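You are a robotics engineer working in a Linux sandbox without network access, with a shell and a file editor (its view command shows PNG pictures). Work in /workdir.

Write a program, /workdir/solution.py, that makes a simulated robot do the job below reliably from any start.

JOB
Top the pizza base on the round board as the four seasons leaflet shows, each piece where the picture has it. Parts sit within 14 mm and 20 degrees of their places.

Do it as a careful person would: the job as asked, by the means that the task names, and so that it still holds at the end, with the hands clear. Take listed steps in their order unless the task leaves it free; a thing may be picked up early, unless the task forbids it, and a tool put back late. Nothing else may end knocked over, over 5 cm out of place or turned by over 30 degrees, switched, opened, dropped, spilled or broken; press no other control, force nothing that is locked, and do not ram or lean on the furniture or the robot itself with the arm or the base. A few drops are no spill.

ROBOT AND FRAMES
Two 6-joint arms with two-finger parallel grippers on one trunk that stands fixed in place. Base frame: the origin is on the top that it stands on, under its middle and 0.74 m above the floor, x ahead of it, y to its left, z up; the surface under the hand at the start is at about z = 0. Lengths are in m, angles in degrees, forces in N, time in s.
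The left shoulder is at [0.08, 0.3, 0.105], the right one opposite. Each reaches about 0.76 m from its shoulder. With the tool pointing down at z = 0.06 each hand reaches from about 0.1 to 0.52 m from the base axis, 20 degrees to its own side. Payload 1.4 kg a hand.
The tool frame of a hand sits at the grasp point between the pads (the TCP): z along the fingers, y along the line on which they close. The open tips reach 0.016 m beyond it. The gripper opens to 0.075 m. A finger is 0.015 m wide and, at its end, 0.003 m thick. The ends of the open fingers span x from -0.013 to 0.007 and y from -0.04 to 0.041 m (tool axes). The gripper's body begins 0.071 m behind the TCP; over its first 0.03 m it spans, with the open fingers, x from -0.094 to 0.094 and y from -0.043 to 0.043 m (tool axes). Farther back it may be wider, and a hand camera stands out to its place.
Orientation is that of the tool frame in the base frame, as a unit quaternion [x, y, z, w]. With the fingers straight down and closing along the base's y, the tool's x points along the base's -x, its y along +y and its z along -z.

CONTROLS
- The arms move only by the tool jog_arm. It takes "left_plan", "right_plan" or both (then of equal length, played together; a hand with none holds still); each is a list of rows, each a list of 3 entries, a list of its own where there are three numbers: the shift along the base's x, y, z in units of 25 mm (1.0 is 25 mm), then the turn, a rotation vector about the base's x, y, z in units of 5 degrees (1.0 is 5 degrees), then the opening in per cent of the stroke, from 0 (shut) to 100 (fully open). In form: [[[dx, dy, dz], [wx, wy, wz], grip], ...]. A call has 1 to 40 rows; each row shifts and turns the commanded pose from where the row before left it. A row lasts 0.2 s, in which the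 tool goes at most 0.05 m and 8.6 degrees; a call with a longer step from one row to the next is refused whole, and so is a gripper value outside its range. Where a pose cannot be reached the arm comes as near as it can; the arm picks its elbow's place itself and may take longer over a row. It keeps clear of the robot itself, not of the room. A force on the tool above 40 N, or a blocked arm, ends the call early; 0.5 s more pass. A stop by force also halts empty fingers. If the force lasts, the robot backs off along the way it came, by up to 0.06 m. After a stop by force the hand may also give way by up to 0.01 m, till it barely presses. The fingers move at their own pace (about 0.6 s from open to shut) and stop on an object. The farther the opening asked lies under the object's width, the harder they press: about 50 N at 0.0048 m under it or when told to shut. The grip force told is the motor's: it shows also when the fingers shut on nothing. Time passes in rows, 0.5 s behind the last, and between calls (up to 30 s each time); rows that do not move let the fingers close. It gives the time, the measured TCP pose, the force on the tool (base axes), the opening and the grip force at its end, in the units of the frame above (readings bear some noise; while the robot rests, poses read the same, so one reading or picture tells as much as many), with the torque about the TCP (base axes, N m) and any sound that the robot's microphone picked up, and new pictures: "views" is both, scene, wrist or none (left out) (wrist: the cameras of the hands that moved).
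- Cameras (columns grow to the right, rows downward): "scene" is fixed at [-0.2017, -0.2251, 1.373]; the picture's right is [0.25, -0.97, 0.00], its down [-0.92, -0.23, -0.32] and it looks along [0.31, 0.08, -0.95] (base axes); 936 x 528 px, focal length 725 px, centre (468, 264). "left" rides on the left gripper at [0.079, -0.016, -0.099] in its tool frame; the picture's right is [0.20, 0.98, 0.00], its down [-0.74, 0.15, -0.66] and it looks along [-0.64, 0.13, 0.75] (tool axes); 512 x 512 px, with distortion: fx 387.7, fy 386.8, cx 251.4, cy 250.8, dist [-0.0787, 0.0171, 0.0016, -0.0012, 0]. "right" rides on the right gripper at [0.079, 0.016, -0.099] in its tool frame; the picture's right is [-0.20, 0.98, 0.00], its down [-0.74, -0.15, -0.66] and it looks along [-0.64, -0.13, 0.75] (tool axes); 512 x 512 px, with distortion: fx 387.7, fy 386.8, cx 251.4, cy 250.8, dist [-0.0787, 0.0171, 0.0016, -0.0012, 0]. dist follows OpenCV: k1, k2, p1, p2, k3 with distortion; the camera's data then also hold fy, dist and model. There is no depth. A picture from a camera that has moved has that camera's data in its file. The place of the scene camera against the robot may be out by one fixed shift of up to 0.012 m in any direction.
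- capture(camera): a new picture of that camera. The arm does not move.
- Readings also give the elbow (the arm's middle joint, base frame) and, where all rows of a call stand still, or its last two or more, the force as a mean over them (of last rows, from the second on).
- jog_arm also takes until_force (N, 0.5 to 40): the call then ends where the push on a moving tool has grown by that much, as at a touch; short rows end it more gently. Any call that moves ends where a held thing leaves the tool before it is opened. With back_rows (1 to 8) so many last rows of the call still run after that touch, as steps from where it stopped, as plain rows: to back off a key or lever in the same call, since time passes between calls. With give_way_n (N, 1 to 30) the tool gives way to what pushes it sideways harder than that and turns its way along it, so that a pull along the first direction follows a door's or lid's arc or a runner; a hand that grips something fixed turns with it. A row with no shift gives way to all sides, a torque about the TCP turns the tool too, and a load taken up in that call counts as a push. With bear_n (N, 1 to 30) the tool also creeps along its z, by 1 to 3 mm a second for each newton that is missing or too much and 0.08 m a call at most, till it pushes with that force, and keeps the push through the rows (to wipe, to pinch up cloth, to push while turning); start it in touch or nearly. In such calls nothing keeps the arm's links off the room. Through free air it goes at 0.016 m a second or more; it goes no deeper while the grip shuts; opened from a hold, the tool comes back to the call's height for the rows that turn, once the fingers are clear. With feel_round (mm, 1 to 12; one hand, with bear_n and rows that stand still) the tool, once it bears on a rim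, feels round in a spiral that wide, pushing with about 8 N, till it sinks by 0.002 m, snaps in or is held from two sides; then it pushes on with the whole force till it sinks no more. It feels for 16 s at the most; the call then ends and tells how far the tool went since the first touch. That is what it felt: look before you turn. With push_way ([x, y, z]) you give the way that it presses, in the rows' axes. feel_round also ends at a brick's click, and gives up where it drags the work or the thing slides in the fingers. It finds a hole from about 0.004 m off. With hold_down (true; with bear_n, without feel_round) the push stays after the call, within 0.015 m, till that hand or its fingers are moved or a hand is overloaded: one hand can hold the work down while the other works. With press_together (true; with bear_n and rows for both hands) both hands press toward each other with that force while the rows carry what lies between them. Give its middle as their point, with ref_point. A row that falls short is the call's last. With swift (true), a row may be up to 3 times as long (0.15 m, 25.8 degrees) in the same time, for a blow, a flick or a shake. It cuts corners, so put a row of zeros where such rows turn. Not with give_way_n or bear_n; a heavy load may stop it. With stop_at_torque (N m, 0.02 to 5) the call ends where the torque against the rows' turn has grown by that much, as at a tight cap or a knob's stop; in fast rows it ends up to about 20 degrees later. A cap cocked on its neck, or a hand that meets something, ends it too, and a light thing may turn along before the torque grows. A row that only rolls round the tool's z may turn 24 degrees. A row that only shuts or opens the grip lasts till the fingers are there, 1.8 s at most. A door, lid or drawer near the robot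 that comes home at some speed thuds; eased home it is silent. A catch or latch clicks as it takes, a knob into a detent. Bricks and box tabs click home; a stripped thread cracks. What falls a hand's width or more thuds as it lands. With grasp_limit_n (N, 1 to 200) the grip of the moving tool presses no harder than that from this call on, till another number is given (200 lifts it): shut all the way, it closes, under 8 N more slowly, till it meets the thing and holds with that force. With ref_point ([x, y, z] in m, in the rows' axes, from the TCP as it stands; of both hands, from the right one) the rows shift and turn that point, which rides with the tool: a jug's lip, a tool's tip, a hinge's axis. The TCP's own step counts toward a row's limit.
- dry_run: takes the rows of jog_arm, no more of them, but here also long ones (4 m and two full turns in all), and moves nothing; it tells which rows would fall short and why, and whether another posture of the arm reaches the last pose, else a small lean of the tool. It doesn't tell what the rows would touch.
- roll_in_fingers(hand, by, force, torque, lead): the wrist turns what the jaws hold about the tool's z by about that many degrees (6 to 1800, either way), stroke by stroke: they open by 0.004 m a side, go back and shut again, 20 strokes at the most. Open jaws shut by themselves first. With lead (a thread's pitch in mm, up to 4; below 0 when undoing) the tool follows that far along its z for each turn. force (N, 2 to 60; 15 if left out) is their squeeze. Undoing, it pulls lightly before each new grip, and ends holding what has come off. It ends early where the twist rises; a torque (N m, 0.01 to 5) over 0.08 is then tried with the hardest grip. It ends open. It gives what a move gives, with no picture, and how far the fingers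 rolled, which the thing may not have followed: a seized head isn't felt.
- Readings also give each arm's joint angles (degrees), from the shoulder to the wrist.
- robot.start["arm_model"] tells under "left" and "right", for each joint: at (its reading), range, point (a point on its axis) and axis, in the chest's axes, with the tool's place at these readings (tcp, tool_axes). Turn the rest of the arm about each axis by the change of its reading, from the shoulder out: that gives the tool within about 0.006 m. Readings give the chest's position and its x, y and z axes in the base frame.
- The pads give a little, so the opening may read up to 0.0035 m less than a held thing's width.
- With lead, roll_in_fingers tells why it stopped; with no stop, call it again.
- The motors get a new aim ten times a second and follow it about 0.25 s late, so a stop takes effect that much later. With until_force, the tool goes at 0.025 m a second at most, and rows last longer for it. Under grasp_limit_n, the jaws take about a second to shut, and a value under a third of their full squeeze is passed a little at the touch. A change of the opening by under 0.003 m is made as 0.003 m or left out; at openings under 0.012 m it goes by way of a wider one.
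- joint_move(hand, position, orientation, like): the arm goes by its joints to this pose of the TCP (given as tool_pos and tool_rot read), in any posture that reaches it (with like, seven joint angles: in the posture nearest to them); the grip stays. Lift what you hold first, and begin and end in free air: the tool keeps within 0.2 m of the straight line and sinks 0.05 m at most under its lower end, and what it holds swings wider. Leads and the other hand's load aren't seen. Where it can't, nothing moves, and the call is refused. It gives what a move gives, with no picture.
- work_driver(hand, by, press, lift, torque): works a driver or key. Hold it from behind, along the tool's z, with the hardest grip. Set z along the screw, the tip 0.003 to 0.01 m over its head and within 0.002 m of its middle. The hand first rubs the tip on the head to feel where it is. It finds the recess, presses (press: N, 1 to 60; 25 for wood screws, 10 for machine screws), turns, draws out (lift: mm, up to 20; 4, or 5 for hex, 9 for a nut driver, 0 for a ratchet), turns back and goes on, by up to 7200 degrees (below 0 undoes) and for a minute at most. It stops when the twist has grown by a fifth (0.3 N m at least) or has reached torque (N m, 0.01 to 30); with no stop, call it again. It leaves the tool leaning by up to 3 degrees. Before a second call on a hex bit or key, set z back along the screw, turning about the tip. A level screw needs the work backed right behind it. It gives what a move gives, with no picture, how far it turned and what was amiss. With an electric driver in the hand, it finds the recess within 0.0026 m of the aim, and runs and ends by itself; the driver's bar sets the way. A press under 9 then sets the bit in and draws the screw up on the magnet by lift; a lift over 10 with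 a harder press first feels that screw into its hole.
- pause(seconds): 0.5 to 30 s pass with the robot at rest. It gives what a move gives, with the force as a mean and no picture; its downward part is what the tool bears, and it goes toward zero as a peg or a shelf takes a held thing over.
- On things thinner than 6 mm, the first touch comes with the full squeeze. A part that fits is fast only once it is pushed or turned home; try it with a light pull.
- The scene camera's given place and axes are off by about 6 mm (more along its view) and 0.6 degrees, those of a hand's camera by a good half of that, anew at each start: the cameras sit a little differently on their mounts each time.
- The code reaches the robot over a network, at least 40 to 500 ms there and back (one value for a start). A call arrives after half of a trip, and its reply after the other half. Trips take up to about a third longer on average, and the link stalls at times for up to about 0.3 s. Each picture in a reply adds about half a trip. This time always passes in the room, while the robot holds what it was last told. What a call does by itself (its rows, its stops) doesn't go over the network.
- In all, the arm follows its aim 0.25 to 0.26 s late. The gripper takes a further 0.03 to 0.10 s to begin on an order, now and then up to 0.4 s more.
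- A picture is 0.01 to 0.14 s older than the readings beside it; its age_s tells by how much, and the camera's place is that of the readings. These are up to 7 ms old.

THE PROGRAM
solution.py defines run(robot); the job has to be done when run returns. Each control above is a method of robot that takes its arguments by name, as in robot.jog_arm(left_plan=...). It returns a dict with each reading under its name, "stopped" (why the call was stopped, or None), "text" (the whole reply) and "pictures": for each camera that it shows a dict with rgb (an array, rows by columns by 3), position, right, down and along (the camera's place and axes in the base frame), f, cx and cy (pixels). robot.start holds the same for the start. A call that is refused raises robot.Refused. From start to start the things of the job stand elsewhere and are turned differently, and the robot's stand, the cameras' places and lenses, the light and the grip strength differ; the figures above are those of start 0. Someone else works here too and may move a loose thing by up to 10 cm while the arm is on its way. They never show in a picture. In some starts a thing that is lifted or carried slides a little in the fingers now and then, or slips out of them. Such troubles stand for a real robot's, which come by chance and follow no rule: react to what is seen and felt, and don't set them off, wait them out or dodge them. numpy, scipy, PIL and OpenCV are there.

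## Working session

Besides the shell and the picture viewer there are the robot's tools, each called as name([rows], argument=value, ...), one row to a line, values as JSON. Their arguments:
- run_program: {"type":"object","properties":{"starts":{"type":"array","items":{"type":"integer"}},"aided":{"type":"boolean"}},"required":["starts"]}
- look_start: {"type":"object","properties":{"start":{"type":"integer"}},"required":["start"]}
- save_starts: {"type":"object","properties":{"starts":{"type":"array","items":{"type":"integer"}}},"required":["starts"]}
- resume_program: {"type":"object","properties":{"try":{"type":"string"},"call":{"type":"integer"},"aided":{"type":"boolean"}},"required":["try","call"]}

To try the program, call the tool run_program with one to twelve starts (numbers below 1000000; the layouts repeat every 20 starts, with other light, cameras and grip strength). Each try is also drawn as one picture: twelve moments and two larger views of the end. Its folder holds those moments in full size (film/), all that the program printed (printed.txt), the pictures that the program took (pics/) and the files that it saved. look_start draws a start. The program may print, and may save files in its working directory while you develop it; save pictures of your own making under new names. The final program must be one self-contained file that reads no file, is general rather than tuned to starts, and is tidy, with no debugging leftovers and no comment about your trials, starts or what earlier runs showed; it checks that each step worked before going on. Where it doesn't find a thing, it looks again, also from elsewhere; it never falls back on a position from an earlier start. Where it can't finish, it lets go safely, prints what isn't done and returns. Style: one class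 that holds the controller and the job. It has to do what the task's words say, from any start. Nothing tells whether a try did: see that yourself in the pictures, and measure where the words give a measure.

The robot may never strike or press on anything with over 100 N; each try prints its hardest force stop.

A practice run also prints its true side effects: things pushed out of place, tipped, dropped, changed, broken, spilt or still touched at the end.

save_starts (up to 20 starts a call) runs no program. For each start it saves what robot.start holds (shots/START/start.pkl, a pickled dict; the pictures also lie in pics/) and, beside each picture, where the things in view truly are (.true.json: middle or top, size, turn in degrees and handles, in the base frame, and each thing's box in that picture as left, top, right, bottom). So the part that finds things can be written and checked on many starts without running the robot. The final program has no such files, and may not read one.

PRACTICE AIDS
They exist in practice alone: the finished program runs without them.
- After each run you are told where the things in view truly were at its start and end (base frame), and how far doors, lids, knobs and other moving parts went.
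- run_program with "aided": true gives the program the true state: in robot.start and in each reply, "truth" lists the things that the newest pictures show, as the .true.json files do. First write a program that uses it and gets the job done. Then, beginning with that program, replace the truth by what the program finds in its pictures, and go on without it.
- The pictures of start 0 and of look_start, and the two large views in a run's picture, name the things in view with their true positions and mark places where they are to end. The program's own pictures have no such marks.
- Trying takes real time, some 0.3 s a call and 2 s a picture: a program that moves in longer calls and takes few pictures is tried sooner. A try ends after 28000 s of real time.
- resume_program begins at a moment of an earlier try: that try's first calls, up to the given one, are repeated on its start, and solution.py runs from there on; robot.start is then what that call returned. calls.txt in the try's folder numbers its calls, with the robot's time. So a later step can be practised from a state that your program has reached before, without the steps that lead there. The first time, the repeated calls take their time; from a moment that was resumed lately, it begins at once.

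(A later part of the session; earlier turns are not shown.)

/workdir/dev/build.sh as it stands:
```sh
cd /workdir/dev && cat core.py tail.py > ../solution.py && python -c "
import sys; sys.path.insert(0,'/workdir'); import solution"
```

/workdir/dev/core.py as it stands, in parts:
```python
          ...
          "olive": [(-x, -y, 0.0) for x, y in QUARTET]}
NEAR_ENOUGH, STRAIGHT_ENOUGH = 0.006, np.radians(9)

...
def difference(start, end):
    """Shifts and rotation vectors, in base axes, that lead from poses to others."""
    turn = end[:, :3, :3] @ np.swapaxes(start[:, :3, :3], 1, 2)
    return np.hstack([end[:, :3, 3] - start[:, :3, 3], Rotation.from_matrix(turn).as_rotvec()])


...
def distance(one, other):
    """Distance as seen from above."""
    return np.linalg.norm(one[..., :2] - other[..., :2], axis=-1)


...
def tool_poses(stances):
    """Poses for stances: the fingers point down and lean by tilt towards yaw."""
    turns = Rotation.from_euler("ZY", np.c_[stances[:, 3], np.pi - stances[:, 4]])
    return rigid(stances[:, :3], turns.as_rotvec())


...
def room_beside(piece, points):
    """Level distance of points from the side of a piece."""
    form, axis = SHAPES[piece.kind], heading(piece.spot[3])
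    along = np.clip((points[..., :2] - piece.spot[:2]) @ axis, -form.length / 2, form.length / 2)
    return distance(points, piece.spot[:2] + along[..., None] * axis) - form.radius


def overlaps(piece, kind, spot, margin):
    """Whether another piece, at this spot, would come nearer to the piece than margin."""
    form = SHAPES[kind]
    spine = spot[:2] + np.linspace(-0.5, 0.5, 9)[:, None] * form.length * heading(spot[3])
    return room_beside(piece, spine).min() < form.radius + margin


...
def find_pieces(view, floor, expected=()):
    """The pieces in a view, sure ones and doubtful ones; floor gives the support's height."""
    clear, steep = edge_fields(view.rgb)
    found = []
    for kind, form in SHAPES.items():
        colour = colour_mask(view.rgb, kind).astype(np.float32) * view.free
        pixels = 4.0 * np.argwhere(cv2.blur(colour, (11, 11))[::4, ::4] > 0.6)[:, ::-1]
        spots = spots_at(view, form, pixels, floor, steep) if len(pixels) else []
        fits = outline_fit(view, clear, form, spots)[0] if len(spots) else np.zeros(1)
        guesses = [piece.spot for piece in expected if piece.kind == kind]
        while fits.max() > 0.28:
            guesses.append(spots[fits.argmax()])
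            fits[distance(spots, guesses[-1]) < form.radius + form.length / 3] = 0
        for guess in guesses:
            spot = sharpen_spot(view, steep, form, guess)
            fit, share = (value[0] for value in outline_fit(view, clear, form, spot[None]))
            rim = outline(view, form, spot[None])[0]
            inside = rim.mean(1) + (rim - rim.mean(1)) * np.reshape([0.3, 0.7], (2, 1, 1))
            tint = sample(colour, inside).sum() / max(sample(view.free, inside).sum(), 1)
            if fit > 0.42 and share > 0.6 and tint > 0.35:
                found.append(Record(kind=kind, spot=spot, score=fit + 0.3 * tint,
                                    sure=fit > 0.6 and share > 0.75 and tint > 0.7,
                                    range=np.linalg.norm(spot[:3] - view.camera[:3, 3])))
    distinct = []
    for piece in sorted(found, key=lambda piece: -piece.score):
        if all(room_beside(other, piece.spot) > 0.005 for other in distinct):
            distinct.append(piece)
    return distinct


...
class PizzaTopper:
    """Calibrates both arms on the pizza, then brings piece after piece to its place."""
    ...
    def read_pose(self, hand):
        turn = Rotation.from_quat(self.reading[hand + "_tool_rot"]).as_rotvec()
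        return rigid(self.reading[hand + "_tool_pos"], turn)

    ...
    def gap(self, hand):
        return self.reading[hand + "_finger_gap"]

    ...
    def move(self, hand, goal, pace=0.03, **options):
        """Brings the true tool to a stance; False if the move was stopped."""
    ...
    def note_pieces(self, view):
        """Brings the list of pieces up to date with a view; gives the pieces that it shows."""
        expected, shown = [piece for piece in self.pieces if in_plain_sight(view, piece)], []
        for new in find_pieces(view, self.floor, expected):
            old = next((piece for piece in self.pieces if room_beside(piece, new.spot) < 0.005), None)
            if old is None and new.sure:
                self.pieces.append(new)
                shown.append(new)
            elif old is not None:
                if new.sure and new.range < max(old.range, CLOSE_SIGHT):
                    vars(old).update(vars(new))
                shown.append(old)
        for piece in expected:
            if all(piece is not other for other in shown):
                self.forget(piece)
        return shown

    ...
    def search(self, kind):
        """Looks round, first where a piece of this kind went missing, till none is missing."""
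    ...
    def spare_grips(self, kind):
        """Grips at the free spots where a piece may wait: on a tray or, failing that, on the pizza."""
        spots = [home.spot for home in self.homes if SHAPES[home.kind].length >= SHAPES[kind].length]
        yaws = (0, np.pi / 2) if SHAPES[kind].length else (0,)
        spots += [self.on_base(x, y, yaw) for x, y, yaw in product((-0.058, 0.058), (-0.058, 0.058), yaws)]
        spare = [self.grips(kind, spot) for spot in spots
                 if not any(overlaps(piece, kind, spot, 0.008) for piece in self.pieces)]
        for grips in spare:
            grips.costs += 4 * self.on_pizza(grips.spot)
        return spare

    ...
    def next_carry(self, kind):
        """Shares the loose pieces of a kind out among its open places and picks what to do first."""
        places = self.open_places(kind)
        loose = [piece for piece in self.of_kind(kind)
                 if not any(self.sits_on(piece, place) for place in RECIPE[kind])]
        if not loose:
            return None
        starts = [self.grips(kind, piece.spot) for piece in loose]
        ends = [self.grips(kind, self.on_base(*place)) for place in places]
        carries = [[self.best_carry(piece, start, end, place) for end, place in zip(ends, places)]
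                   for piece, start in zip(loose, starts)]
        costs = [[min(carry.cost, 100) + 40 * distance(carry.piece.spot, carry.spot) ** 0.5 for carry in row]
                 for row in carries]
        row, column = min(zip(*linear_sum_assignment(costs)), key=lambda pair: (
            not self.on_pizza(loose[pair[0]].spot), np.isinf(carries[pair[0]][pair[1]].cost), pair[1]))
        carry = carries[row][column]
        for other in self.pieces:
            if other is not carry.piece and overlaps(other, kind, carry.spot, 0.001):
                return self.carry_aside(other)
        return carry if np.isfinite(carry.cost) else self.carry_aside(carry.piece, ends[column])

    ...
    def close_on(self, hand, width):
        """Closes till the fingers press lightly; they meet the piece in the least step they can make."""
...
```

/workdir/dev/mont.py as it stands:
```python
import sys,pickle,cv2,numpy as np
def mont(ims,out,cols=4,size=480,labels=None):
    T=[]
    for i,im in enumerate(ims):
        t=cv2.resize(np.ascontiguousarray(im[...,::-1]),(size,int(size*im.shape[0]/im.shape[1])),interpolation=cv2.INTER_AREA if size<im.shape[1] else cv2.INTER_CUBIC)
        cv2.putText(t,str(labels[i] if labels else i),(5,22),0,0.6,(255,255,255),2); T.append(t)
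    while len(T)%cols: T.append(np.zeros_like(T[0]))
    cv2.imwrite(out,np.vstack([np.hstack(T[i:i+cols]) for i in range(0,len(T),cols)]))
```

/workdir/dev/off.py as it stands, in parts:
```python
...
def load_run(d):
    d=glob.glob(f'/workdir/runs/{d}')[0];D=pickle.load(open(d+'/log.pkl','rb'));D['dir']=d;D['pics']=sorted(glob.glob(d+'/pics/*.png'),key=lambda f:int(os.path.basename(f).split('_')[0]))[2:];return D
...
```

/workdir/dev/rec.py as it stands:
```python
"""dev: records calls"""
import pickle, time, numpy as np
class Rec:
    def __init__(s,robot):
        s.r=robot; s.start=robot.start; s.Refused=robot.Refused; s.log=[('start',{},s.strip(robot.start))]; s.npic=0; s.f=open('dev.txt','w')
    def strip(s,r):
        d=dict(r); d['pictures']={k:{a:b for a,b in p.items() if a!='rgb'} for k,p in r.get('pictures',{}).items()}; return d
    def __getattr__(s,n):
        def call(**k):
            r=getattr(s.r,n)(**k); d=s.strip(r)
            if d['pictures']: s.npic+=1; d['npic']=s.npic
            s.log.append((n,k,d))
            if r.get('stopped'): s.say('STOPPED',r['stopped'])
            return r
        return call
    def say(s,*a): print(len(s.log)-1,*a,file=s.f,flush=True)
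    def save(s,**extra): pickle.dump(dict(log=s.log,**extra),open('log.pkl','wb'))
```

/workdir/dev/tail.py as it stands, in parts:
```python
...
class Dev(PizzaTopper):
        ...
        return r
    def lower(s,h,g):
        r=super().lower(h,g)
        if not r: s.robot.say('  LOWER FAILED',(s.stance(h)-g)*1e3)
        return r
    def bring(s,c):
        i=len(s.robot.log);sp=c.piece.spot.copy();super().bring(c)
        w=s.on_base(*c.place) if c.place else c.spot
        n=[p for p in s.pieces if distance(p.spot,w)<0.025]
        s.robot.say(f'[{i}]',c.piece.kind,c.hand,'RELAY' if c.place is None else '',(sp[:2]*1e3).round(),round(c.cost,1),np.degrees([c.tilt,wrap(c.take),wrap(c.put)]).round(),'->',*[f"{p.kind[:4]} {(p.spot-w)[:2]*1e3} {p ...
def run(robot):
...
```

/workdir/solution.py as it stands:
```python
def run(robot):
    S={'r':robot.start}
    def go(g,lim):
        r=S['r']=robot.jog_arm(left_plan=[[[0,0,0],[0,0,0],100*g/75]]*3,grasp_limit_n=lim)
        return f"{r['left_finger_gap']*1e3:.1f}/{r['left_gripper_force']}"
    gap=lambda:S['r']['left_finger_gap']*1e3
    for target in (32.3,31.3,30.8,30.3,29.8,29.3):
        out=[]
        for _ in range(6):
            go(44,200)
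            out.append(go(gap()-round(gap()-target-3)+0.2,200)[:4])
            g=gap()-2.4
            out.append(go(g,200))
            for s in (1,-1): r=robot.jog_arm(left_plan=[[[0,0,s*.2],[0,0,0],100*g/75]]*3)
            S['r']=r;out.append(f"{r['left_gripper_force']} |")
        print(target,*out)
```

View /workdir/tmp/a.png

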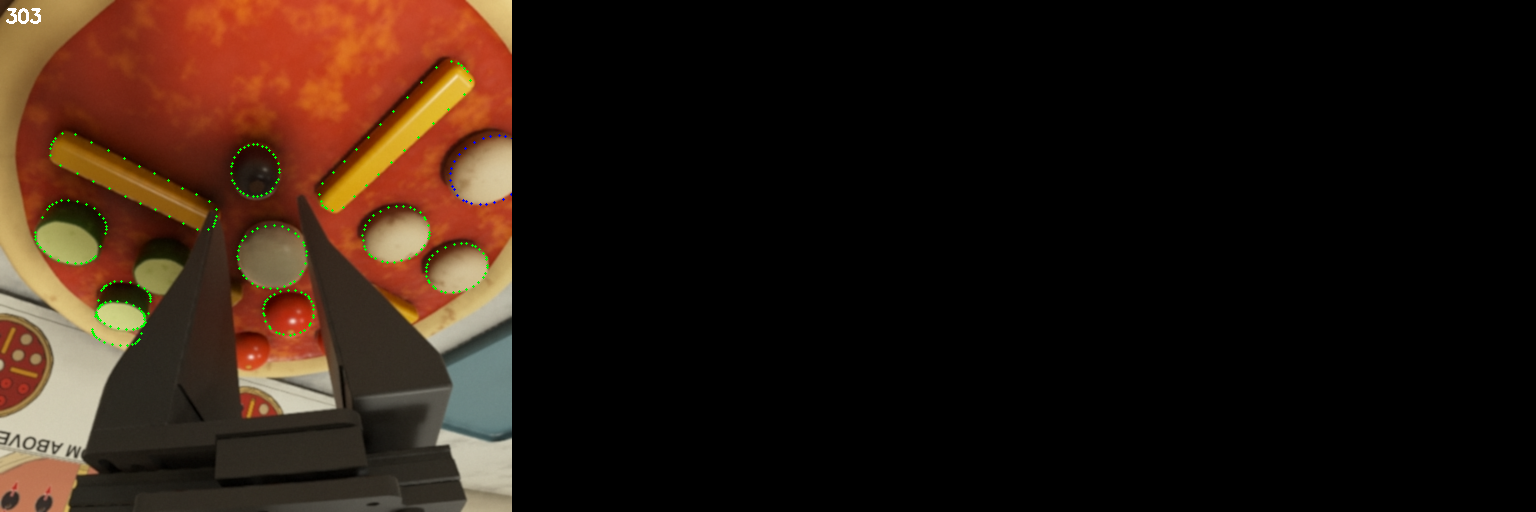

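```bash
cd /workdir/dev; python - <<'E'
s=open('core.py').read()
def rep(a,b,n=1):
    global s
    assert s.count(a)==n,(a,s.count(a));s=s.replace(a,b)
rep("if all(room_beside(other, piece.spot) > 0.005 for other in distinct):","if all(room_between(other, piece.kind, piece.spot) > -0.004 for other in distinct):")
rep('''def overlaps(piece, kind, spot, margin):
    """Whether another piece, at this spot, would come nearer to the piece than margin."""
''','''def room_between(piece, kind, spot):
    """Level distance between the sides of a piece and of another one at this spot."""
''')
rep("return room_beside(piece, spine).min() < form.radius + margin","return room_beside(piece, spine).min() - form.radius")
rep("if not any(overlaps(piece, kind, spot, 0.008) for piece in self.pieces)]","if all(room_between(piece, kind, spot) > 0.008 for piece in self.pieces)]")
rep("overlaps(other, kind, carry.spot, 0.001):","room_between(other, kind, carry.spot) < 0.001:")
rep('''            old = next((piece for piece in self.pieces if room_beside(piece, new.spot) < 0.005), None)
''','''            old = min((piece for piece in self.pieces if room_between(piece, new.kind, new.spot) < -0.004),
                      key=lambda piece: distance(piece.spot, new.spot), default=None)
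''')
rep("0.006, np.radians(9)","0.008, np.radians(10)")
open('core.py','w').write(s)
t=open('tail.py').read()
t=t.replace("    def lower(s,h,g):","""    def close_on(s,h,w):
        i=len(s.robot.log);r=super().close_on(h,w);s.grip=f"g{s.gap(h)*1e3:.1f}/{s.reading[h+'_gripper_force']}x{(len(s.robot.log)-i+1)//3}";return r
    def lower(s,h,g):""").replace("s.robot.say(f'[{i}]',","s.robot.say(f'[{i}]',getattr(s,'grip',''),")
open('tail.py','w').write(t)
E
cat > ev.py <<'E'
"""short report of runs"""
import sys,glob,re
for d in sorted(sum((glob.glob(f'/workdir/runs/{a}*') for a in sys.argv[1:]),[])):
    L=open(d+'/dev.txt').read().splitlines();print('==',d.split('/')[-1],L[0][:22],open(d+'/printed.txt').read().strip()[:200])
    G={}
    for l in L[3:]:
        m=re.search(r'g([\d.]+)/([\d.]+)x(\d) (\w+)',l)
        if m: G.setdefault(m[4][:4],[]).append(m[2]+("'"*(int(m[3])-1)))
        e=re.search(r'-> \w+ \[ *(-?[\d.]+) +(-?[\d.]+)',l)
        if re.search('[A-Z]{3}|tilt|Error|File',l) or ('->' in l and (not e or (float(e[1])**2+float(e[2])**2)>25)): print('  ',l[:190])
    print('  ',' | '.join(k+' '+' '.join(v) for k,v in G.items()))
E
sh build.sh
```

```text
(no output)
```

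run_program(starts=[1,2,3,5,6,7], aided=true)

```text
start 1: the program ran to its end; ended at 180 s after 110 calls; force stops 0; side effects: none; picture: runs/017_start1/film.png
truly, at the start (base frame, m): mozzarella ball middle [0.202, -0.347, 0.017], turned -91.0 degrees; yellow pepper strip middle [0.21, 0.373, 0.01], turned -90.0 degrees; yellow pepper strip middle [0.21, 0.257, 0.01], turned -90.0 degrees; yellow pepper strip middle [0.265, 0.373, 0.01], turned -90.0 degrees; yellow pepper strip middle [0.265, 0.257, 0.01], turned -90.0 degrees; tomato half middle [0.425, 0.39, 0.014], turned -90.0 degrees; tomato half middle [0.425, 0.315, 0.014], turned -90.0 degrees; tomato half middle [0.425, 0.24, 0.014], turned -90.0 degrees; courgette round middle [0.394, -0.276, 0.012], turned -91.0 degrees; courgette round middle [0.392, -0.351, 0.012], turned -91.0 degrees; courgette round middle [0.391, -0.426, 0.012], turned -91.0 degrees; mushroom cap middle [0.345, 0.39, 0.013], turned -90.0 degrees; mushroom cap middle [0.345, 0.315, 0.013], turned -90.0 degrees; mushroom cap middle [0.345, 0.24, 0.013], turned -90.0 degrees; black olive middle [0.294, -0.262, 0.015], turned -91.0 degrees; black olive middle [0.293, -0.32, 0.015], turned -91.0 degrees
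truly, at the end (base frame, m): mozzarella ball middle [0.202, -0.347, 0.017], turned -91.0 degrees; yellow pepper strip middle [0.21, 0.373, 0.01], turned -90.0 degrees; yellow pepper strip middle [0.21, 0.257, 0.01], turned -90.0 degrees; yellow pepper strip middle [0.265, 0.373, 0.01], turned -90.0 degrees; yellow pepper strip middle [0.265, 0.257, 0.01], turned -90.0 degrees; tomato half middle [0.425, 0.39, 0.014], turned -90.0 degrees; tomato half middle [0.425, 0.315, 0.014], turned -90.0 degrees; courgette round middle [0.394, -0.276, 0.012], turned -91.0 degrees; courgette round middle [0.392, -0.351, 0.012], turned -91.0 degrees; courgette round middle [0.391, -0.426, 0.012], turned -91.0 degrees; mushroom cap middle [0.345, 0.39, 0.013], turned -90.0 degrees; mushroom cap middle [0.345, 0.315, 0.013], turned -90.0 degrees; mushroom cap middle [0.345, 0.24, 0.013], turned -90.0 degrees; black olive middle [0.294, -0.262, 0.015], turned -91.0 degrees; black olive middle [0.293, -0.32, 0.015], turned -91.0 degrees; black olive middle [0.292, -0.378, 0.015], turned -91.0 degrees
Stopped: no way was found to lay all of the mozzarella
Not done: mozzarella, pepper, tomato, courgette, mushroom, olive

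start 2: the program ran to its end; ended at 765 s after 413 calls; force stops 0; side effects: none; picture: runs/017_start2/film.png
truly, at the start (base frame, m): mozzarella ball middle [0.202, -0.433, 0.017], turned -99.0 degrees; yellow pepper strip middle [0.21, 0.273, 0.01], turned -90.0 degrees; yellow pepper strip middle [0.21, 0.157, 0.01], turned -90.0 degrees; yellow pepper strip middle [0.265, 0.273, 0.01], turned -90.0 degrees; yellow pepper strip middle [0.265, 0.157, 0.01], turned -90.0 degrees; tomato half middle [0.425, 0.29, 0.014], turned -90.0 degrees; tomato half middle [0.425, 0.215, 0.014], turned -90.0 degrees; tomato half middle [0.425, 0.14, 0.014], turned -90.0 degrees; courgette round middle [0.401, -0.389, 0.012], turned -99.0 degrees; courgette round middle [0.389, -0.463, 0.012], turned -99.0 degrees; courgette round middle [0.378, -0.537, 0.012], turned -99.0 degrees; mushroom cap middle [0.345, 0.29, 0.013], turned -90.0 degrees; mushroom cap middle [0.345, 0.215, 0.013], turned -90.0 degrees; mushroom cap middle [0.345, 0.14, 0.013], turned -90.0 degrees; black olive middle [0.304, -0.361, 0.015], turned -99.0 degrees; black olive middle [0.295, -0.419, 0.015], turned -99.0 degrees
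truly, at the end (base frame, m): mozzarella ball middle [0.342, -0.099, 0.031], turned -23.0 degrees; yellow pepper strip middle [0.266, -0.099, 0.024], turned 0.0 degrees; yellow pepper strip middle [0.341, -0.177, 0.024], turned -91.0 degrees; yellow pepper strip middle [0.342, -0.024, 0.024], turned -90.0 degrees; yellow pepper strip middle [0.414, -0.098, 0.024], turned 179.0 degrees; tomato half middle [0.384, -0.056, 0.028], turned -135.0 degrees; tomato half middle [0.435, -0.053, 0.028], turned -74.0 degrees; tomato half middle [0.388, -0.007, 0.028], turned -170.0 degrees; courgette round middle [0.39, -0.191, 0.026], turned -125.0 degrees; courgette round middle [0.435, -0.145, 0.026], turned -97.0 degrees; courgette round middle [0.385, -0.142, 0.026], turned -21.0 degrees; mushroom cap middle [0.248, -0.053, 0.027], turned -119.0 degrees; mushroom cap middle [0.3, -0.057, 0.027], turned -130.0 degrees; mushroom cap middle [0.296, -0.007, 0.027], turned -114.0 degrees; black olive middle [0.306, -0.177, 0.029], turned -74.0 degrees; black olive middle [0.265, -0.176, 0.029], turned -44.0 degrees
The pizza is topped.

start 3: the program ran to its end; ended at 225 s after 150 calls; force stops 0; side effects: none; picture: runs/017_start3/film.png
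truly, at the start (base frame, m): mozzarella ball middle [0.2, -0.363, 0.017], turned -87.0 degrees; yellow pepper strip middle [0.21, 0.373, 0.01], turned -90.0 degrees; yellow pepper strip middle [0.21, 0.257, 0.01], turned -90.0 degrees; yellow pepper strip middle [0.265, 0.373, 0.01], turned -90.0 degrees; yellow pepper strip middle [0.265, 0.257, 0.01], turned -90.0 degrees; tomato half middle [0.425, 0.39, 0.014], turned -90.0 degrees; tomato half middle [0.425, 0.315, 0.014], turned -90.0 degrees; tomato half middle [0.425, 0.24, 0.014], turned -90.0 degrees; courgette round middle [0.387, -0.279, 0.012], turned -87.0 degrees; courgette round middle [0.39, -0.354, 0.012], turned -87.0 degrees; courgette round middle [0.393, -0.429, 0.012], turned -87.0 degrees; mushroom cap middle [0.345, 0.39, 0.013], turned -90.0 degrees; mushroom cap middle [0.345, 0.315, 0.013], turned -90.0 degrees; mushroom cap middle [0.345, 0.24, 0.013], turned -90.0 degrees; black olive middle [0.286, -0.272, 0.015], turned -87.0 degrees; black olive middle [0.289, -0.33, 0.015], turned -87.0 degrees
truly, at the end (base frame, m): mozzarella ball middle [0.2, -0.363, 0.017], turned -87.0 degrees; yellow pepper strip middle [0.21, 0.373, 0.01], turned -90.0 degrees; yellow pepper strip middle [0.21, 0.257, 0.01], turned -90.0 degrees; yellow pepper strip middle [0.265, 0.373, 0.01], turned -90.0 degrees; yellow pepper strip middle [0.265, 0.257, 0.01], turned -90.0 degrees; tomato half middle [0.425, 0.39, 0.014], turned -90.0 degrees; tomato half middle [0.425, 0.315, 0.014], turned -90.0 degrees; courgette round middle [0.387, -0.279, 0.012], turned -87.0 degrees; courgette round middle [0.39, -0.354, 0.012], turned -87.0 degrees; courgette round middle [0.393, -0.429, 0.012], turned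 -87.0 degrees; mushroom cap middle [0.345, 0.39, 0.013], turned -90.0 degrees; mushroom cap middle [0.345, 0.315, 0.013], turned -90.0 degrees; mushroom cap middle [0.345, 0.24, 0.013], turned -90.0 degrees; black olive middle [0.286, -0.272, 0.015], turned -87.0 degrees; black olive middle [0.202, -0.288, 0.015], turned -91.0 degrees; black olive middle [0.291, -0.388, 0.015], turned -87.0 degrees
Stopped: no way was found to lay all of the mozzarella
Not done: mozzarella, pepper, tomato, courgette, mushroom, olive

start 5: the program ran to its end; ended at 726 s after 393 calls; force stops 0; side effects: none; picture: runs/017_start5/film.png
truly, at the start (base frame, m): mozzarella ball middle [0.214, -0.426, 0.017], turned -92.0 degrees; yellow pepper strip middle [0.21, 0.273, 0.01], turned -90.0 degrees; yellow pepper strip middle [0.21, 0.157, 0.01], turned -90.0 degrees; yellow pepper strip middle [0.265, 0.273, 0.01], turned -90.0 degrees; tomato half middle [0.425, 0.29, 0.014], turned -90.0 degrees; tomato half middle [0.425, 0.215, 0.014], turned -90.0 degrees; tomato half middle [0.425, 0.14, 0.014], turned -90.0 degrees; courgette round middle [0.406, -0.356, 0.012], turned -92.0 degrees; courgette round middle [0.404, -0.431, 0.012], turned -92.0 degrees; courgette round middle [0.402, -0.506, 0.012], turned -92.0 degrees; mushroom cap middle [0.345, 0.29, 0.013], turned -90.0 degrees; mushroom cap middle [0.345, 0.215, 0.013], turned -90.0 degrees; mushroom cap middle [0.345, 0.14, 0.013], turned -90.0 degrees; black olive middle [0.306, -0.341, 0.015], turned -92.0 degrees; black olive middle [0.304, -0.399, 0.015], turned -92.0 degrees; black olive middle [0.303, -0.457, 0.015], turned -92.0 degrees
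truly, at the end (base frame, m): mozzarella ball middle [0.342, -0.102, 0.031], turned -23.0 degrees; yellow pepper strip middle [0.266, -0.1, 0.024], turned 0.0 degrees; yellow pepper strip middle [0.343, -0.182, 0.024], turned -90.0 degrees; yellow pepper strip middle [0.344, -0.025, 0.024], turned -90.0 degrees; yellow pepper strip middle [0.418, -0.1, 0.024], turned 180.0 degrees; tomato half middle [0.385, -0.057, 0.028], turned -135.0 degrees; tomato half middle [0.436, -0.054, 0.028], turned -89.0 degrees; tomato half middle [0.389, -0.007, 0.028], turned -169.0 degrees; courgette round middle [0.391, -0.193, 0.026], turned -124.0 degrees; courgette round middle [0.384, -0.144, 0.026], turned -17.0 degrees; courgette round middle [0.434, -0.146, 0.026], turned -84.0 degrees; mushroom cap middle [0.25, -0.054, 0.027], turned -118.0 degrees; mushroom cap middle [0.299, -0.057, 0.027], turned -128.0 degrees; mushroom cap middle [0.297, -0.006, 0.027], turned -128.0 degrees; black olive middle [0.308, -0.179, 0.029], turned -73.0 degrees; black olive middle [0.264, -0.178, 0.029], turned -44.0 degrees
The pizza is topped.

start 6: the program ran to its end; ended at 181 s after 150 calls; force stops 0; side effects: none; picture: runs/017_start6/film.png
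truly, at the start (base frame, m): mozzarella ball middle [0.205, -0.326, 0.017], turned -93.0 degrees; yellow pepper strip middle [0.21, 0.373, 0.01], turned -90.0 degrees; yellow pepper strip middle [0.21, 0.257, 0.01], turned -90.0 degrees; yellow pepper strip middle [0.265, 0.373, 0.01], turned -90.0 degrees; yellow pepper strip middle [0.265, 0.257, 0.01], turned -90.0 degrees; tomato half middle [0.425, 0.39, 0.014], turned -90.0 degrees; tomato half middle [0.425, 0.315, 0.014], turned -90.0 degrees; tomato half middle [0.425, 0.24, 0.014], turned -90.0 degrees; courgette round middle [0.399, -0.26, 0.012], turned -93.0 degrees; courgette round middle [0.395, -0.335, 0.012], turned -93.0 degrees; courgette round middle [0.391, -0.41, 0.012], turned -93.0 degrees; mushroom cap middle [0.345, 0.39, 0.013], turned -90.0 degrees; mushroom cap middle [0.345, 0.315, 0.013], turned -90.0 degrees; mushroom cap middle [0.345, 0.24, 0.013], turned -90.0 degrees; black olive middle [0.299, -0.243, 0.015], turned -93.0 degrees; black olive middle [0.296, -0.301, 0.015], turned -93.0 degrees
truly, at the end (base frame, m): mozzarella ball middle [0.205, -0.326, 0.017], turned -93.0 degrees; yellow pepper strip middle [0.21, 0.373, 0.01], turned -90.0 degrees; yellow pepper strip middle [0.21, 0.257, 0.01], turned -90.0 degrees; yellow pepper strip middle [0.265, 0.373, 0.01], turned -90.0 degrees; yellow pepper strip middle [0.265, 0.257, 0.01], turned -90.0 degrees; tomato half middle [0.425, 0.39, 0.014], turned -90.0 degrees; tomato half middle [0.425, 0.315, 0.014], turned -90.0 degrees; tomato half middle [0.425, 0.24, 0.014], turned -90.0 degrees; courgette round middle [0.399, -0.26, 0.012], turned -93.0 degrees; courgette round middle [0.395, -0.335, 0.012], turned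 -93.0 degrees; courgette round middle [0.391, -0.41, 0.012], turned -93.0 degrees; mushroom cap middle [0.345, 0.39, 0.013], turned -90.0 degrees; mushroom cap middle [0.345, 0.315, 0.013], turned -90.0 degrees; mushroom cap middle [0.345, 0.24, 0.013], turned -90.0 degrees; black olive middle [0.299, -0.243, 0.015], turned -93.0 degrees; black olive middle [0.296, -0.301, 0.015], turned -93.0 degrees
Stopped: no way was found to lay all of the mozzarella
Not done: mozzarella, pepper, tomato, courgette, mushroom, olive

start 7: the program ran to its end; ended at 651 s after 401 calls; force stops 0; side effects: none; picture: runs/017_start7/film.png
truly, at the start (base frame, m): mozzarella ball middle [0.219, -0.457, 0.017], turned -93.0 degrees; yellow pepper strip middle [0.21, 0.273, 0.01], turned -90.0 degrees; yellow pepper strip middle [0.21, 0.157, 0.01], turned -90.0 degrees; yellow pepper strip middle [0.265, 0.273, 0.01], turned -90.0 degrees; yellow pepper strip middle [0.265, 0.157, 0.01], turned -90.0 degrees; tomato half middle [0.425, 0.29, 0.014], turned -90.0 degrees; tomato half middle [0.425, 0.215, 0.014], turned -90.0 degrees; tomato half middle [0.425, 0.14, 0.014], turned -90.0 degrees; courgette round middle [0.413, -0.393, 0.012], turned -93.0 degrees; courgette round middle [0.408, -0.468, 0.012], turned -93.0 degrees; courgette round middle [0.404, -0.543, 0.012], turned -93.0 degrees; mushroom cap middle [0.345, 0.29, 0.013], turned -90.0 degrees; mushroom cap middle [0.345, 0.215, 0.013], turned -90.0 degrees; mushroom cap middle [0.345, 0.14, 0.013], turned -90.0 degrees; black olive middle [0.314, -0.375, 0.015], turned -93.0 degrees; black olive middle [0.31, -0.433, 0.015], turned -93.0 degrees
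truly, at the end (base frame, m): mozzarella ball middle [0.341, -0.101, 0.031], turned -15.0 degrees; yellow pepper strip middle [0.266, -0.101, 0.024], turned 0.0 degrees; yellow pepper strip middle [0.341, -0.179, 0.024], turned -90.0 degrees; yellow pepper strip middle [0.341, -0.025, 0.024], turned -90.0 degrees; yellow pepper strip middle [0.416, -0.1, 0.024], turned -180.0 degrees; tomato half middle [0.383, -0.059, 0.028], turned -136.0 degrees; tomato half middle [0.435, -0.054, 0.028], turned -74.0 degrees; tomato half middle [0.388, -0.007, 0.028], turned -170.0 degrees; courgette round middle [0.388, -0.193, 0.026], turned -121.0 degrees; courgette round middle [0.385, -0.141, 0.026], turned -28.0 degrees; courgette round middle [0.435, -0.147, 0.026], turned -82.0 degrees; mushroom cap middle [0.248, -0.055, 0.027], turned -119.0 degrees; mushroom cap middle [0.299, -0.058, 0.027], turned -114.0 degrees; mushroom cap middle [0.294, -0.007, 0.027], turned -113.0 degrees; black olive middle [0.305, -0.179, 0.029], turned -67.0 degrees; black olive middle [0.263, -0.178, 0.029], turned -37.0 degrees
The pizza is topped.
```

```bash
cd /workdir/dev; python ev.py 017; cut -c1-200 ../runs/017_start1/dev.txt | head -8
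```

```text
== 017_start1 60 cal [341.  -3.] 789 Stopped: no way was found to lay all of the mozzarella
Not done: mozzarella, pepper, tomato, courgette, mushroom, olive
   64 STOPPED stopped in row 3 (right hand): the force on the tool changed by as much as was asked; the commanded pose now lies on the row's line, as far along as the tool got
   64   LOWER FAILED [-0.2 -0.3 37.8 -1.9  2.4]
   64   PICK FAILED 0.05 None
   65 [61]  mozzarella right  [ 203. -349.] 0.2 [  5. -19.  47.] ->
   68 STOPPED stopped in row 3 (right hand): the force on the tool changed by as much as was asked; the commanded pose now lies on the row's line, as far along as the tool got
   68   LOWER FAILED [-1.5 -0.1 37.7 -0.8 -7.8]
   68   PICK FAILED 0.05 None
   69 [66]  mozzarella right  [ 203. -349.] 0.2 [  5. -19.  47.] ->
   72 STOPPED stopped in row 3 (right hand): the force on the tool changed by as much as was asked; the commanded pose now lies on the row's line, as far along as the tool got
   72   LOWER FAILED [-0.9  0.8 37.9 -7.9  3.3]
   72   PICK FAILED 0.05 None
   73 [70]  mozzarella right  [ 203. -349.] 0.2 [  5. -19.  47.] ->
   76 STOPPED stopped in row 3 (right hand): the force on the tool changed by as much as was asked; the commanded pose now lies on the row's line, as far along as the tool got
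   76   LOWER FAILED [-0.1  0.9 35.9  1.9 -5. ]
   76   PICK FAILED 0.05 None
   77 [74]  mozzarella right  [ 203. -349.] 0.2 [  5. -19.  47.] ->
   80 STOPPED stopped in row 3 (right hand): the force on the tool changed by as much as was asked; the commanded pose now lies on the row's line, as far along as the tool got
   80   LOWER FAILED [-1.4  0.3 37.  -1.  -3.1]
   80   PICK FAILED 0.05 None
   81 [78]  mozzarella right  [ 203. -349.] 0.2 [  5. -19.  47.] ->
   84 STOPPED stopped in row 3 (right hand): the force on the tool changed by as much as was asked; the commanded pose now lies on the row's line, as far along as the tool got
   84   LOWER FAILED [ 0.5 -0.1 35.  -1.7 -5.8]
   84   PICK FAILED 0.05 None
   85 [82]  mozzarella right  [ 203. -349.] 0.2 [  5. -19.  47.] ->
   92   LOWER FAILED [ 1.3  1.1 32.3 -3.6 -1.7]
   92   PICK FAILED 0.05 None
   93 [86]  mozzarella right  [ 203. -349.] 0.2 [  5. -19.  47.] ->
   96 STOPPED stopped in row 3 (right hand): the force on the tool changed by as much as was asked; the commanded pose now lies on the row's line, as far along as the tool got
   96   LOWER FAILED [-0.5  0.9 37.3 -4.1  1.4]
   96   PICK FAILED 0.05 None
   97 [94]  mozzarella right  [ 203. -349.] 0.2 [  5. -19.  47.] ->
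   100 STOPPED stopped in row 3 (right hand): the force on the tool changed by as much as was asked; the commanded pose now lies on the row's line, as far along as the tool got
   100   LOWER FAILED [-0.3  0.2 37.  -0.7  2.7]
   100   PICK FAILED 0.05 None
   101 [98]  mozzarella right  [ 203. -350.] 0.2 [  5. -19.  47.] ->
   104 STOPPED stopped in row 3 (right hand): the force on the tool changed by as much as was asked; the commanded pose now lies on the row's line, as far along as the tool got
   104   LOWER FAILED [-0.2  0.4 36.9 -3.   1.8]
   104   PICK FAILED 0.05 None
   105 [102]  mozzarella right  [ 203. -349.] 0.2 [  5. -19.  47.] ->
   108 STOPPED stopped in row 3 (right hand): the force on the tool changed by as much as was asked; the commanded pose now lies on the row's line, as far along as the tool got
   108   LOWER FAILED [-1.1  0.3 36.9 -1.8 -8.7]
   108   PICK FAILED 0.05 None
   109 [106]  mozzarella right  [ 203. -349.] 0.2 [  5. -19.  47.] ->
   110 END ['mozzarella', 'pepper', 'tomato', 'courgette', 'mushroom', 'olive'] [341.  -3.] 0.0 18 cpu 26
   
== 017_start2 60 cal [348. -99.] 743 The pizza is topped.
   79   FORGET pepper [217.  158.1]
   93   SEARCH pepper
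   413 END [] [347.5 -97.6] -0.2 18 cpu 48
   mozz 2.3 | pepp 2.2 3.0 4.8 5.0 | toma 3.3 2.2' 2.7 | cour 4.5 5.1 4.3 | mush 2.2' 2.7' 2.5 | oliv 3.2 3.9 3.1 2.9
== 017_start3 60   FORGET olive [ 29 Stopped: no way was found to lay all of the mozzarella
Not done: mozzarella, pepper, tomato, courgette, mushroom, olive
   68   LOWER FAILED [-1.2 -0.4 29.4  1.1 -5.8]
   68   PICK FAILED 0.05 None
   69 [61]  mozzarella right  [ 204. -361.] 0.0 [  0. -23.  47.] ->
   76   LOWER FAILED [-1.   1.2 29.6 -1.8  3.5]
   76   PICK FAILED 0.05 None
   77 [70]  mozzarella right  [ 203. -361.] 0.0 [  0. -23.  47.] ->
   84   LOWER FAILED [-1.  -0.8 28.4 -3.1 -4.2]
   84   PICK FAILED 0.05 None
   85 [78]  mozzarella right  [ 203. -361.] 0.0 [  0. -23.  47.] ->
   92   LOWER FAILED [-0.3  0.7 27.8  3.7 -1.3]
   92   PICK FAILED 0.05 None
   93 [86]  mozzarella right  [ 203. -361.] 0.0 [  0. -23.  47.] ->
   100   LOWER FAILED [-1.4  0.9 30.  -9.   1.6]
   100   PICK FAILED 0.05 None
   101 [94]  mozzarella right  [ 203. -361.] 0.0 [  0. -23.  47.] ->
   108   LOWER FAILED [ 0.7 -0.3 26.7  1.7 -5.4]
   108   PICK FAILED 0.05 None
   109 [102]  mozzarella right  [ 203. -362.] 0.0 [  0. -23.  47.] ->
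   116   LOWER FAILED [-0.9 -0.1 27.8 -2.7 -3.8]
   116   PICK FAILED 0.05 None
   117 [110]  mozzarella right  [ 203. -362.] 0.0 [  0. -23.  47.] ->
   124   LOWER FAILED [-0.1  0.  27.2  3.2  3. ]
   124   PICK FAILED 0.05 None
   125 [118]  mozzarella right  [ 203. -361.] 0.0 [  0. -23.  47.] ->
   132   LOWER FAILED [-1.8 -0.2 28.1  3.9 -4.8]
   132   PICK FAILED 0.05 None
   133 [126]  mozzarella right  [ 203. -361.] 0.0 [  0. -23.  47.] ->
   140   LOWER FAILED [-1.   0.4 29.2  1.9 -4.8]
   140   PICK FAILED 0.05 None
   141 [134]  mozzarella right  [ 203. -362.] 0.0 [  0. -23.  47.] ->
   148   LOWER FAILED [-0.2 -0.3 26.9  0.6 -8.1]
   148   PICK FAILED 0.05 None
   149 [142]  mozzarella right  [ 203. -361.] 0.0 [  0. -23.  47.] ->
   150 END ['mozzarella', 'pepper', 'tomato', 'courgette', 'mushroom', 'olive'] [344.   1.] 0.0 18 cpu 26
   
== 017_start5 64 cal [359. -98.] 648 The pizza is topped.
   234 STOPPED stopped in row 3 (right hand): the held thing left the tool; the commanded pose is now the measured one
   343 STOPPED stopped in row 3 (right hand): the held thing left the tool; the commanded pose is now the measured one
   393 END [] [359.9 -97.5] -0.1 18 cpu 45
   mozz 3.8' | pepp 3.8 5.4 4.6 5.4 | toma 3.2 2.7' 2.2 | cour 5.4 5.7 5.8 | mush 2.3' 2.5' 2.9' | oliv 3.8 4.3 2.9 3.2
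== 017_start6 60 cal [326.   4.] 813 Stopped: no way was found to lay all of the mozzarella
Not done: mozzarella, pepper, tomato, courgette, mushroom, olive
   68   LOWER FAILED [-1.5 -0.5 28.2 -7.3 -9. ]
   68   PICK FAILED 0.0499 None
   69 [61]  mozzarella right  [ 191. -323.] 0.0 [  0. -10.  49.] ->
   76   LOWER FAILED [-1.3  0.7 31.3 -1.3 -3.2]
   76   PICK FAILED 0.0499 None
   77 [70]  mozzarella right  [ 191. -322.] 0.0 [  0. -10.  49.] ->
   84   LOWER FAILED [-1.1  0.7 25.2 -3.1 -9.5]
   84   PICK FAILED 0.0499 None
   85 [78]  mozzarella right  [ 191. -323.] 0.0 [  0. -10.  49.] ->
   92   LOWER FAILED [-1.9  0.3 32.3 -2.6 -5.1]
   92   PICK FAILED 0.0499 None
   93 [86]  mozzarella right  [ 191. -322.] 0.0 [  0. -10.  49.] ->
   100   LOWER FAILED [-0.   2.  27.5  7.9  2.6]
   100   PICK FAILED 0.0499 None
   101 [94]  mozzarella right  [ 191. -323.] 0.0 [  0. -10.  49.] ->
   108   LOWER FAILED [ 0.  -0.9 30.1 -1.4 -9.2]
   108   PICK FAILED 0.0499 None
   109 [102]  mozzarella right  [ 191. -323.] 0.0 [  0. -10.  49.] ->
   116   LOWER FAILED [-1.1 -0.  27.3  3.3 -3.3]
   116   PICK FAILED 0.0499 None
   117 [110]  mozzarella right  [ 191. -323.] 0.0 [  0. -10.  49.] ->
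   124   LOWER FAILED [-2.3 -0.  31.9 -4.1 -1.2]
   124   PICK FAILED 0.0499 None
   125 [118]  mozzarella right  [ 191. -323.] 0.0 [  0. -10.  49.] ->
   132   LOWER FAILED [-1.3 -0.7 29.6 -6.3 -5.3]
   132   PICK FAILED 0.0499 None
   133 [126]  mozzarella right  [ 191. -323.] 0.0 [  0. -10.  49.] ->
   140   LOWER FAILED [-1.6 -0.3 29.6  0.5 -7.3]
   140   PICK FAILED 0.0499 None
   141 [134]  mozzarella right  [ 191. -323.] 0.0 [  0. -10.  49.] ->
   148   LOWER FAILED [-1.3 -0.8 30.6 -5.2 -3.1]
   148   PICK FAILED 0.0499 None
   149 [142]  mozzarella right  [ 191. -322.] 0.0 [  0. -10.  49.] ->
   150 END ['mozzarella', 'pepper', 'tomato', 'courgette', 'mushroom', 'olive'] [326.   4.] 0.0 18 cpu 28
   
== 017_start7 62 cal [ 350. -102.] 7 The pizza is topped.
   149 STOPPED stopped in row 3 (left hand): the force on the tool changed by as much as was asked; the commanded pose now lies on the row's line, as far along as the tool got
   203 STOPPED stopped in row 3 (left hand): the force on the tool changed by as much as was asked; the commanded pose now lies on the row's line, as far along as the tool got
   401 END [] [ 349.9 -101.4] -0.2 18 cpu 42
   mozz 3.7' | pepp 5.2 5.7 5.9 6.0 | toma 3.6 2.6' 4.4' | cour 5.8 5.5 5.3 | mush 2.5'' 2.5' 2.7' | oliv 4.0 5.2 2.1 4.1
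60 cal [341.  -3.] 789 cpu 22 {'mozzarella': 1, 'pepper': 4, 'tomato': 3, 'courgette': 3, 'mushroom': 3, 'olive': 4}
60   right [ 0.9 -0.   0.2 -2.9  4.5  2.1] [ 0.   1.9 -0.6  0.5 -0.1  0. ] [-12.2   3.6  -4.4  -1.  -19.4  -0. ] [ 0.7  0.9 -2.8  0.2  3.5  0.3] err [-0.5 -2.3] [1.1 0.5]
60   left [0.3 0.3 0.5 2.5 1.1 0.6] [ 0.   1.  -0.2  1.4 -0.2 -0. ] [ 12.2  -3.6  -3.9  -1.7 -16.9  -0. ] [-0.2  1.  -3.4  4.1 -2.1 -3.7] err [-0.5 -3.3] [0.8 0.5]
64 STOPPED stopped in row 3 (right hand): the force on the tool changed by as much as was asked; the commanded pose now lies on the row's line, as far along as the tool got
64   LOWER FAILED [-0.2 -0.3 37.8 -1.9  2.4]
64   PICK FAILED 0.05 None
65 [61]  mozzarella right  [ 203. -349.] 0.2 [  5. -19.  47.] ->
68 STOPPED stopped in row 3 (right hand): the force on the tool changed by as much as was asked; the commanded pose now lies on the row's line, as far along as the tool got
```

```bash
cd /workdir/dev; python - <<'E'
from off import *
for run,a,b in (('017_start1',61,66),('017_start3',61,70),('017_start6',61,70)):
    D=load_run(run)
    for i in range(a,b):
        n,k,r=D['log'][i]
        if n=='capture': continue
        h='right'
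        print(i,len(k.get(h+'_plan',[])),np.array(r[h+'_tool_pos'])*1e3,r[h+'_force'],r[h+'_torque'],r[h+'_joint angles'],[l for l in r['text'].split('\n') if not l.startswith(('left','right','t:','chest'))])
print(D['log'][0][2]['arm_model']['right'])
E
ls ../runs/017_start3/film
```

```text
61 0 [ 251.8 -350.6  119.5] [0.0, -0.2, 0.4] [-0.02, 0.01, -0.04] [-14.7, -15.8, 0.0, 118.5, 67.4, 90.3, 0.7] []
62 5 [ 203.4 -340.9   77.6] [1.7, 0.6, 1.1] [-0.01, 0.03, 0.02] [-19.7, -17.9, 0.0, 130.3, 66.5, 86.1, -2.2] []
64 4 [ 203.8 -339.5   66. ] [1.4, 0.8, -0.3] [0.01, 0.0, 0.01] [-19.7, -17.7, 0.0, 132.8, 63.6, 85.6, -1.9] ["stopped in row 3 (right hand): the force on the tool changed by as much as was asked; the commanded pose now lies on the row's line, as far along as the tool got"]
65 3 [ 204.9 -339.7   74.1] [-0.4, -0.4, -1.0] [0.02, -0.01, -0.04] [-19.6, -17.9, 0.0, 131.1, 65.4, 85.6, -1.9] []
61 0 [ 255.7 -352.1  119.4] [0.3, 0.0, 0.0] [-0.02, -0.01, 0.01] [-14.9, -15.2, 0.0, 118.1, 66.8, 90.1, 0.1] []
62 5 [ 199.6 -361.6   79.3] [0.0, 0.4, -0.2] [0.0, -0.03, -0.02] [-22.9, -15.7, 0.0, 128.6, 67.4, 89.8, -3.7] []
64 4 [ 198.5 -363.4   58.9] [-0.2, 0.2, 0.8] [-0.02, 0.02, -0.02] [-23.8, -14.4, 0.0, 132.4, 62.7, 89.4, -5.0] []
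65 5 [ 198.5 -363.4   58.9] [-0.8, -0.6, 0.6] [-0.01, -0.01, 0.0] [-23.8, -14.4, 0.0, 132.4, 62.7, 89.4, -5.0] []
66 3 [ 198.5 -363.4   58.8] [-0.6, -0.1, 0.1] [-0.04, 0.04, -0.01] [-23.8, -14.4, 0.0, 132.4, 62.7, 89.4, -5.0] []
67 3 [ 198.5 -363.4   58.8] [0.4, 0.5, 1.0] [-0.02, 0.04, -0.01] [-23.8, -14.4, 0.0, 132.4, 62.7, 89.4, -5.0] []
68 3 [ 198.5 -363.4   58.8] [0.0, 0.1, -0.7] [-0.01, 0.0, 0.0] [-23.8, -14.4, 0.0, 132.4, 62.7, 89.4, -5.0] []
69 4 [ 198.7 -364.4   77.7] [0.0, 0.4, -0.3] [-0.05, -0.05, -0.05] [-24.1, -15.4, 0.0, 128.7, 67.1, 89.4, -5.2] []
61 0 [ 257.8 -351.5  119.2] [-1.4, 0.2, -1.5] [0.04, -0.03, 0.06] [-14.5, -15.1, 0.0, 118.1, 66.4, 90.2, 0.2] []
62 5 [ 200.2 -324.8   74. ] [1.1, -0.5, 1.0] [0.04, 0.0, 0.03] [-10.1, -18.1, 0.0, 131.3, 66.9, 90.6, 2.7] []
64 4 [ 201.9 -325.7   54.3] [-0.5, 0.7, 1.2] [-0.02, 0.03, 0.02] [-10.0, -16.2, 0.0, 134.8, 61.9, 91.0, 3.2] []
65 5 [ 201.8 -325.7   54.3] [-0.3, 0.4, 0.6] [0.02, -0.01, -0.03] [-10.0, -16.2, 0.0, 134.8, 61.9, 91.0, 3.2] []
66 3 [ 201.8 -325.7   54.3] [0.3, 0.4, 1.2] [0.01, 0.01, -0.01] [-10.0, -16.2, 0.0, 134.8, 61.9, 91.0, 3.2] []
67 3 [ 201.8 -325.7   54.3] [0.2, 0.2, 0.2] [0.0, 0.0, -0.01] [-10.0, -16.2, 0.0, 134.8, 61.9, 91.0, 3.2] []
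68 3 [ 201.8 -325.7   54.3] [0.2, -0.5, 0.8] [0.01, 0.0, 0.0] [-10.0, -16.2, 0.0, 134.8, 61.9, 91.0, 3.2] []
69 4 [ 202.6 -324.    71.8] [0.3, -0.3, -1.3] [0.01, 0.01, 0.04] [-9.4, -17.3, 0.0, 131.4, 66.2, 91.0, 3.5] []
{'at': [0.25, 24.82, 0.0, 72.89, 82.02, 89.78, 0.57], 'range': [[-148.0, 173.0], [-88.0, 118.0], [0.0, 0.0], [2.0, 175.0], [-88.0, 88.0], [2.0, 178.0], [-118.0, 118.0]], 'point': [[0.06, -0.3, -0.0409], [0.08, -0.2999, 0.0], [0.08, -0.2999, 0.0], [0.1908, -0.2994, 0.2397], [0.4416, -0.2983, 0.2663], [0.4815, -0.2982, 0.1925], [0.4422, -0.2982, 0.157]], 'axis': [[0.0, 0.0, 1.0], [-0.0043, 1.0, 0.0], [0.0, 0.0, 0.0], [-0.0043, 1.0, 0.0], [-0.0043, 1.0, 0.0], [-1.0, -0.0043, -0.0048], [0.0048, 0.0039, -1.0]], 'slides': [False, False, False, False, False, False, False], 'tcp': [0.3988, -0.2975, 0.0258], 'tool_axes': [[-1.0, 0.0056, -0.0048], [0.0056, 1.0, 0.0039], [0.0048, 0.0039, -1.0]]}
00_0s.png
01_17s.png
02_28s.png
03_45s.png
04_63s.png
05_75s.png
06_113s.png
07_127s.png
08_152s.png
09_178s.png
10_199s.png
11_225s.png
```

View /workdir/runs/017_start3/film.png

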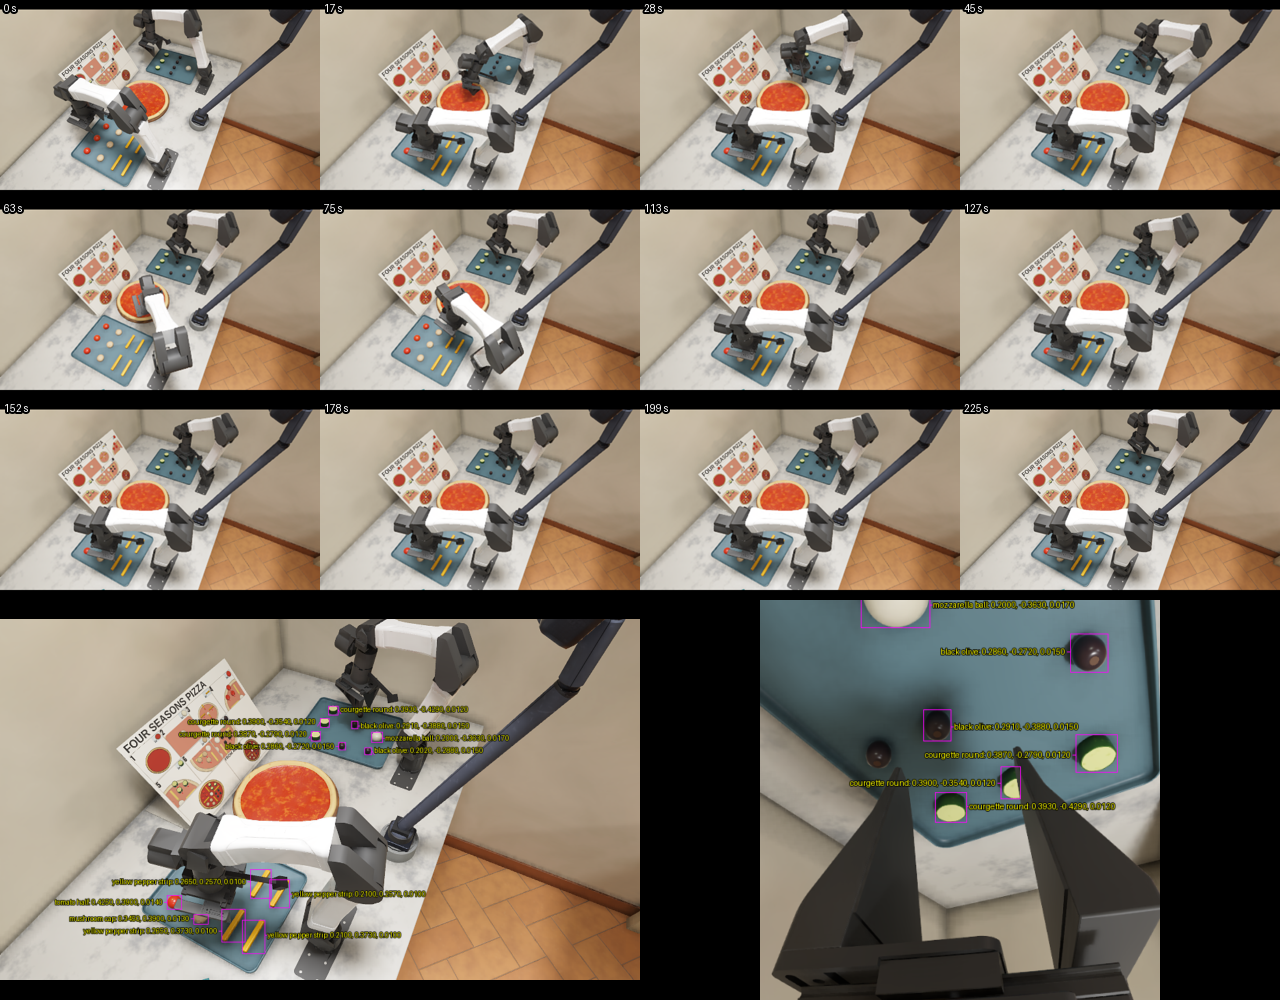

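```bash
cd /workdir; cat dev/core.py > solution.py; cat >> solution.py <<'E'

def run(robot):
    J=PizzaTopper(robot);h='right';arm=J.arms[h]
    J.move(h,np.r_[arm.foot+[0.24,0],0.03+0.05,0,0])
    def dry(stances):
        poses=tool_poses(np.array(stances));steps=difference(np.concatenate([J.read_pose(h)[None],poses[:-1]]),poses)
        return robot.dry_run(right_plan=[[(s[:3]/0.025).tolist(),(np.degrees(s[3:])/5).tolist(),60] for s in steps])
    first=True
    for z in (0.024,0.07):
      for tilt in (0,10,20):
        for yaw in (0,-30,-60,-90,30,60,90):
            rs=np.arange(0.24,0.079,-0.005)
            r=dry([np.r_[arm.foot+[x,0],z,np.radians([yaw,tilt])] for x in rs])
            if first: print(r.keys());print(r['text'][:900]);first=False
            else: print(z,tilt,yaw,r['text'][:150].replace('\n',' '))
E
```

```text
(no output)
```

resume_program(try="017_start3", call=0)

```text
refused: call: 1 to 150 in that try
```

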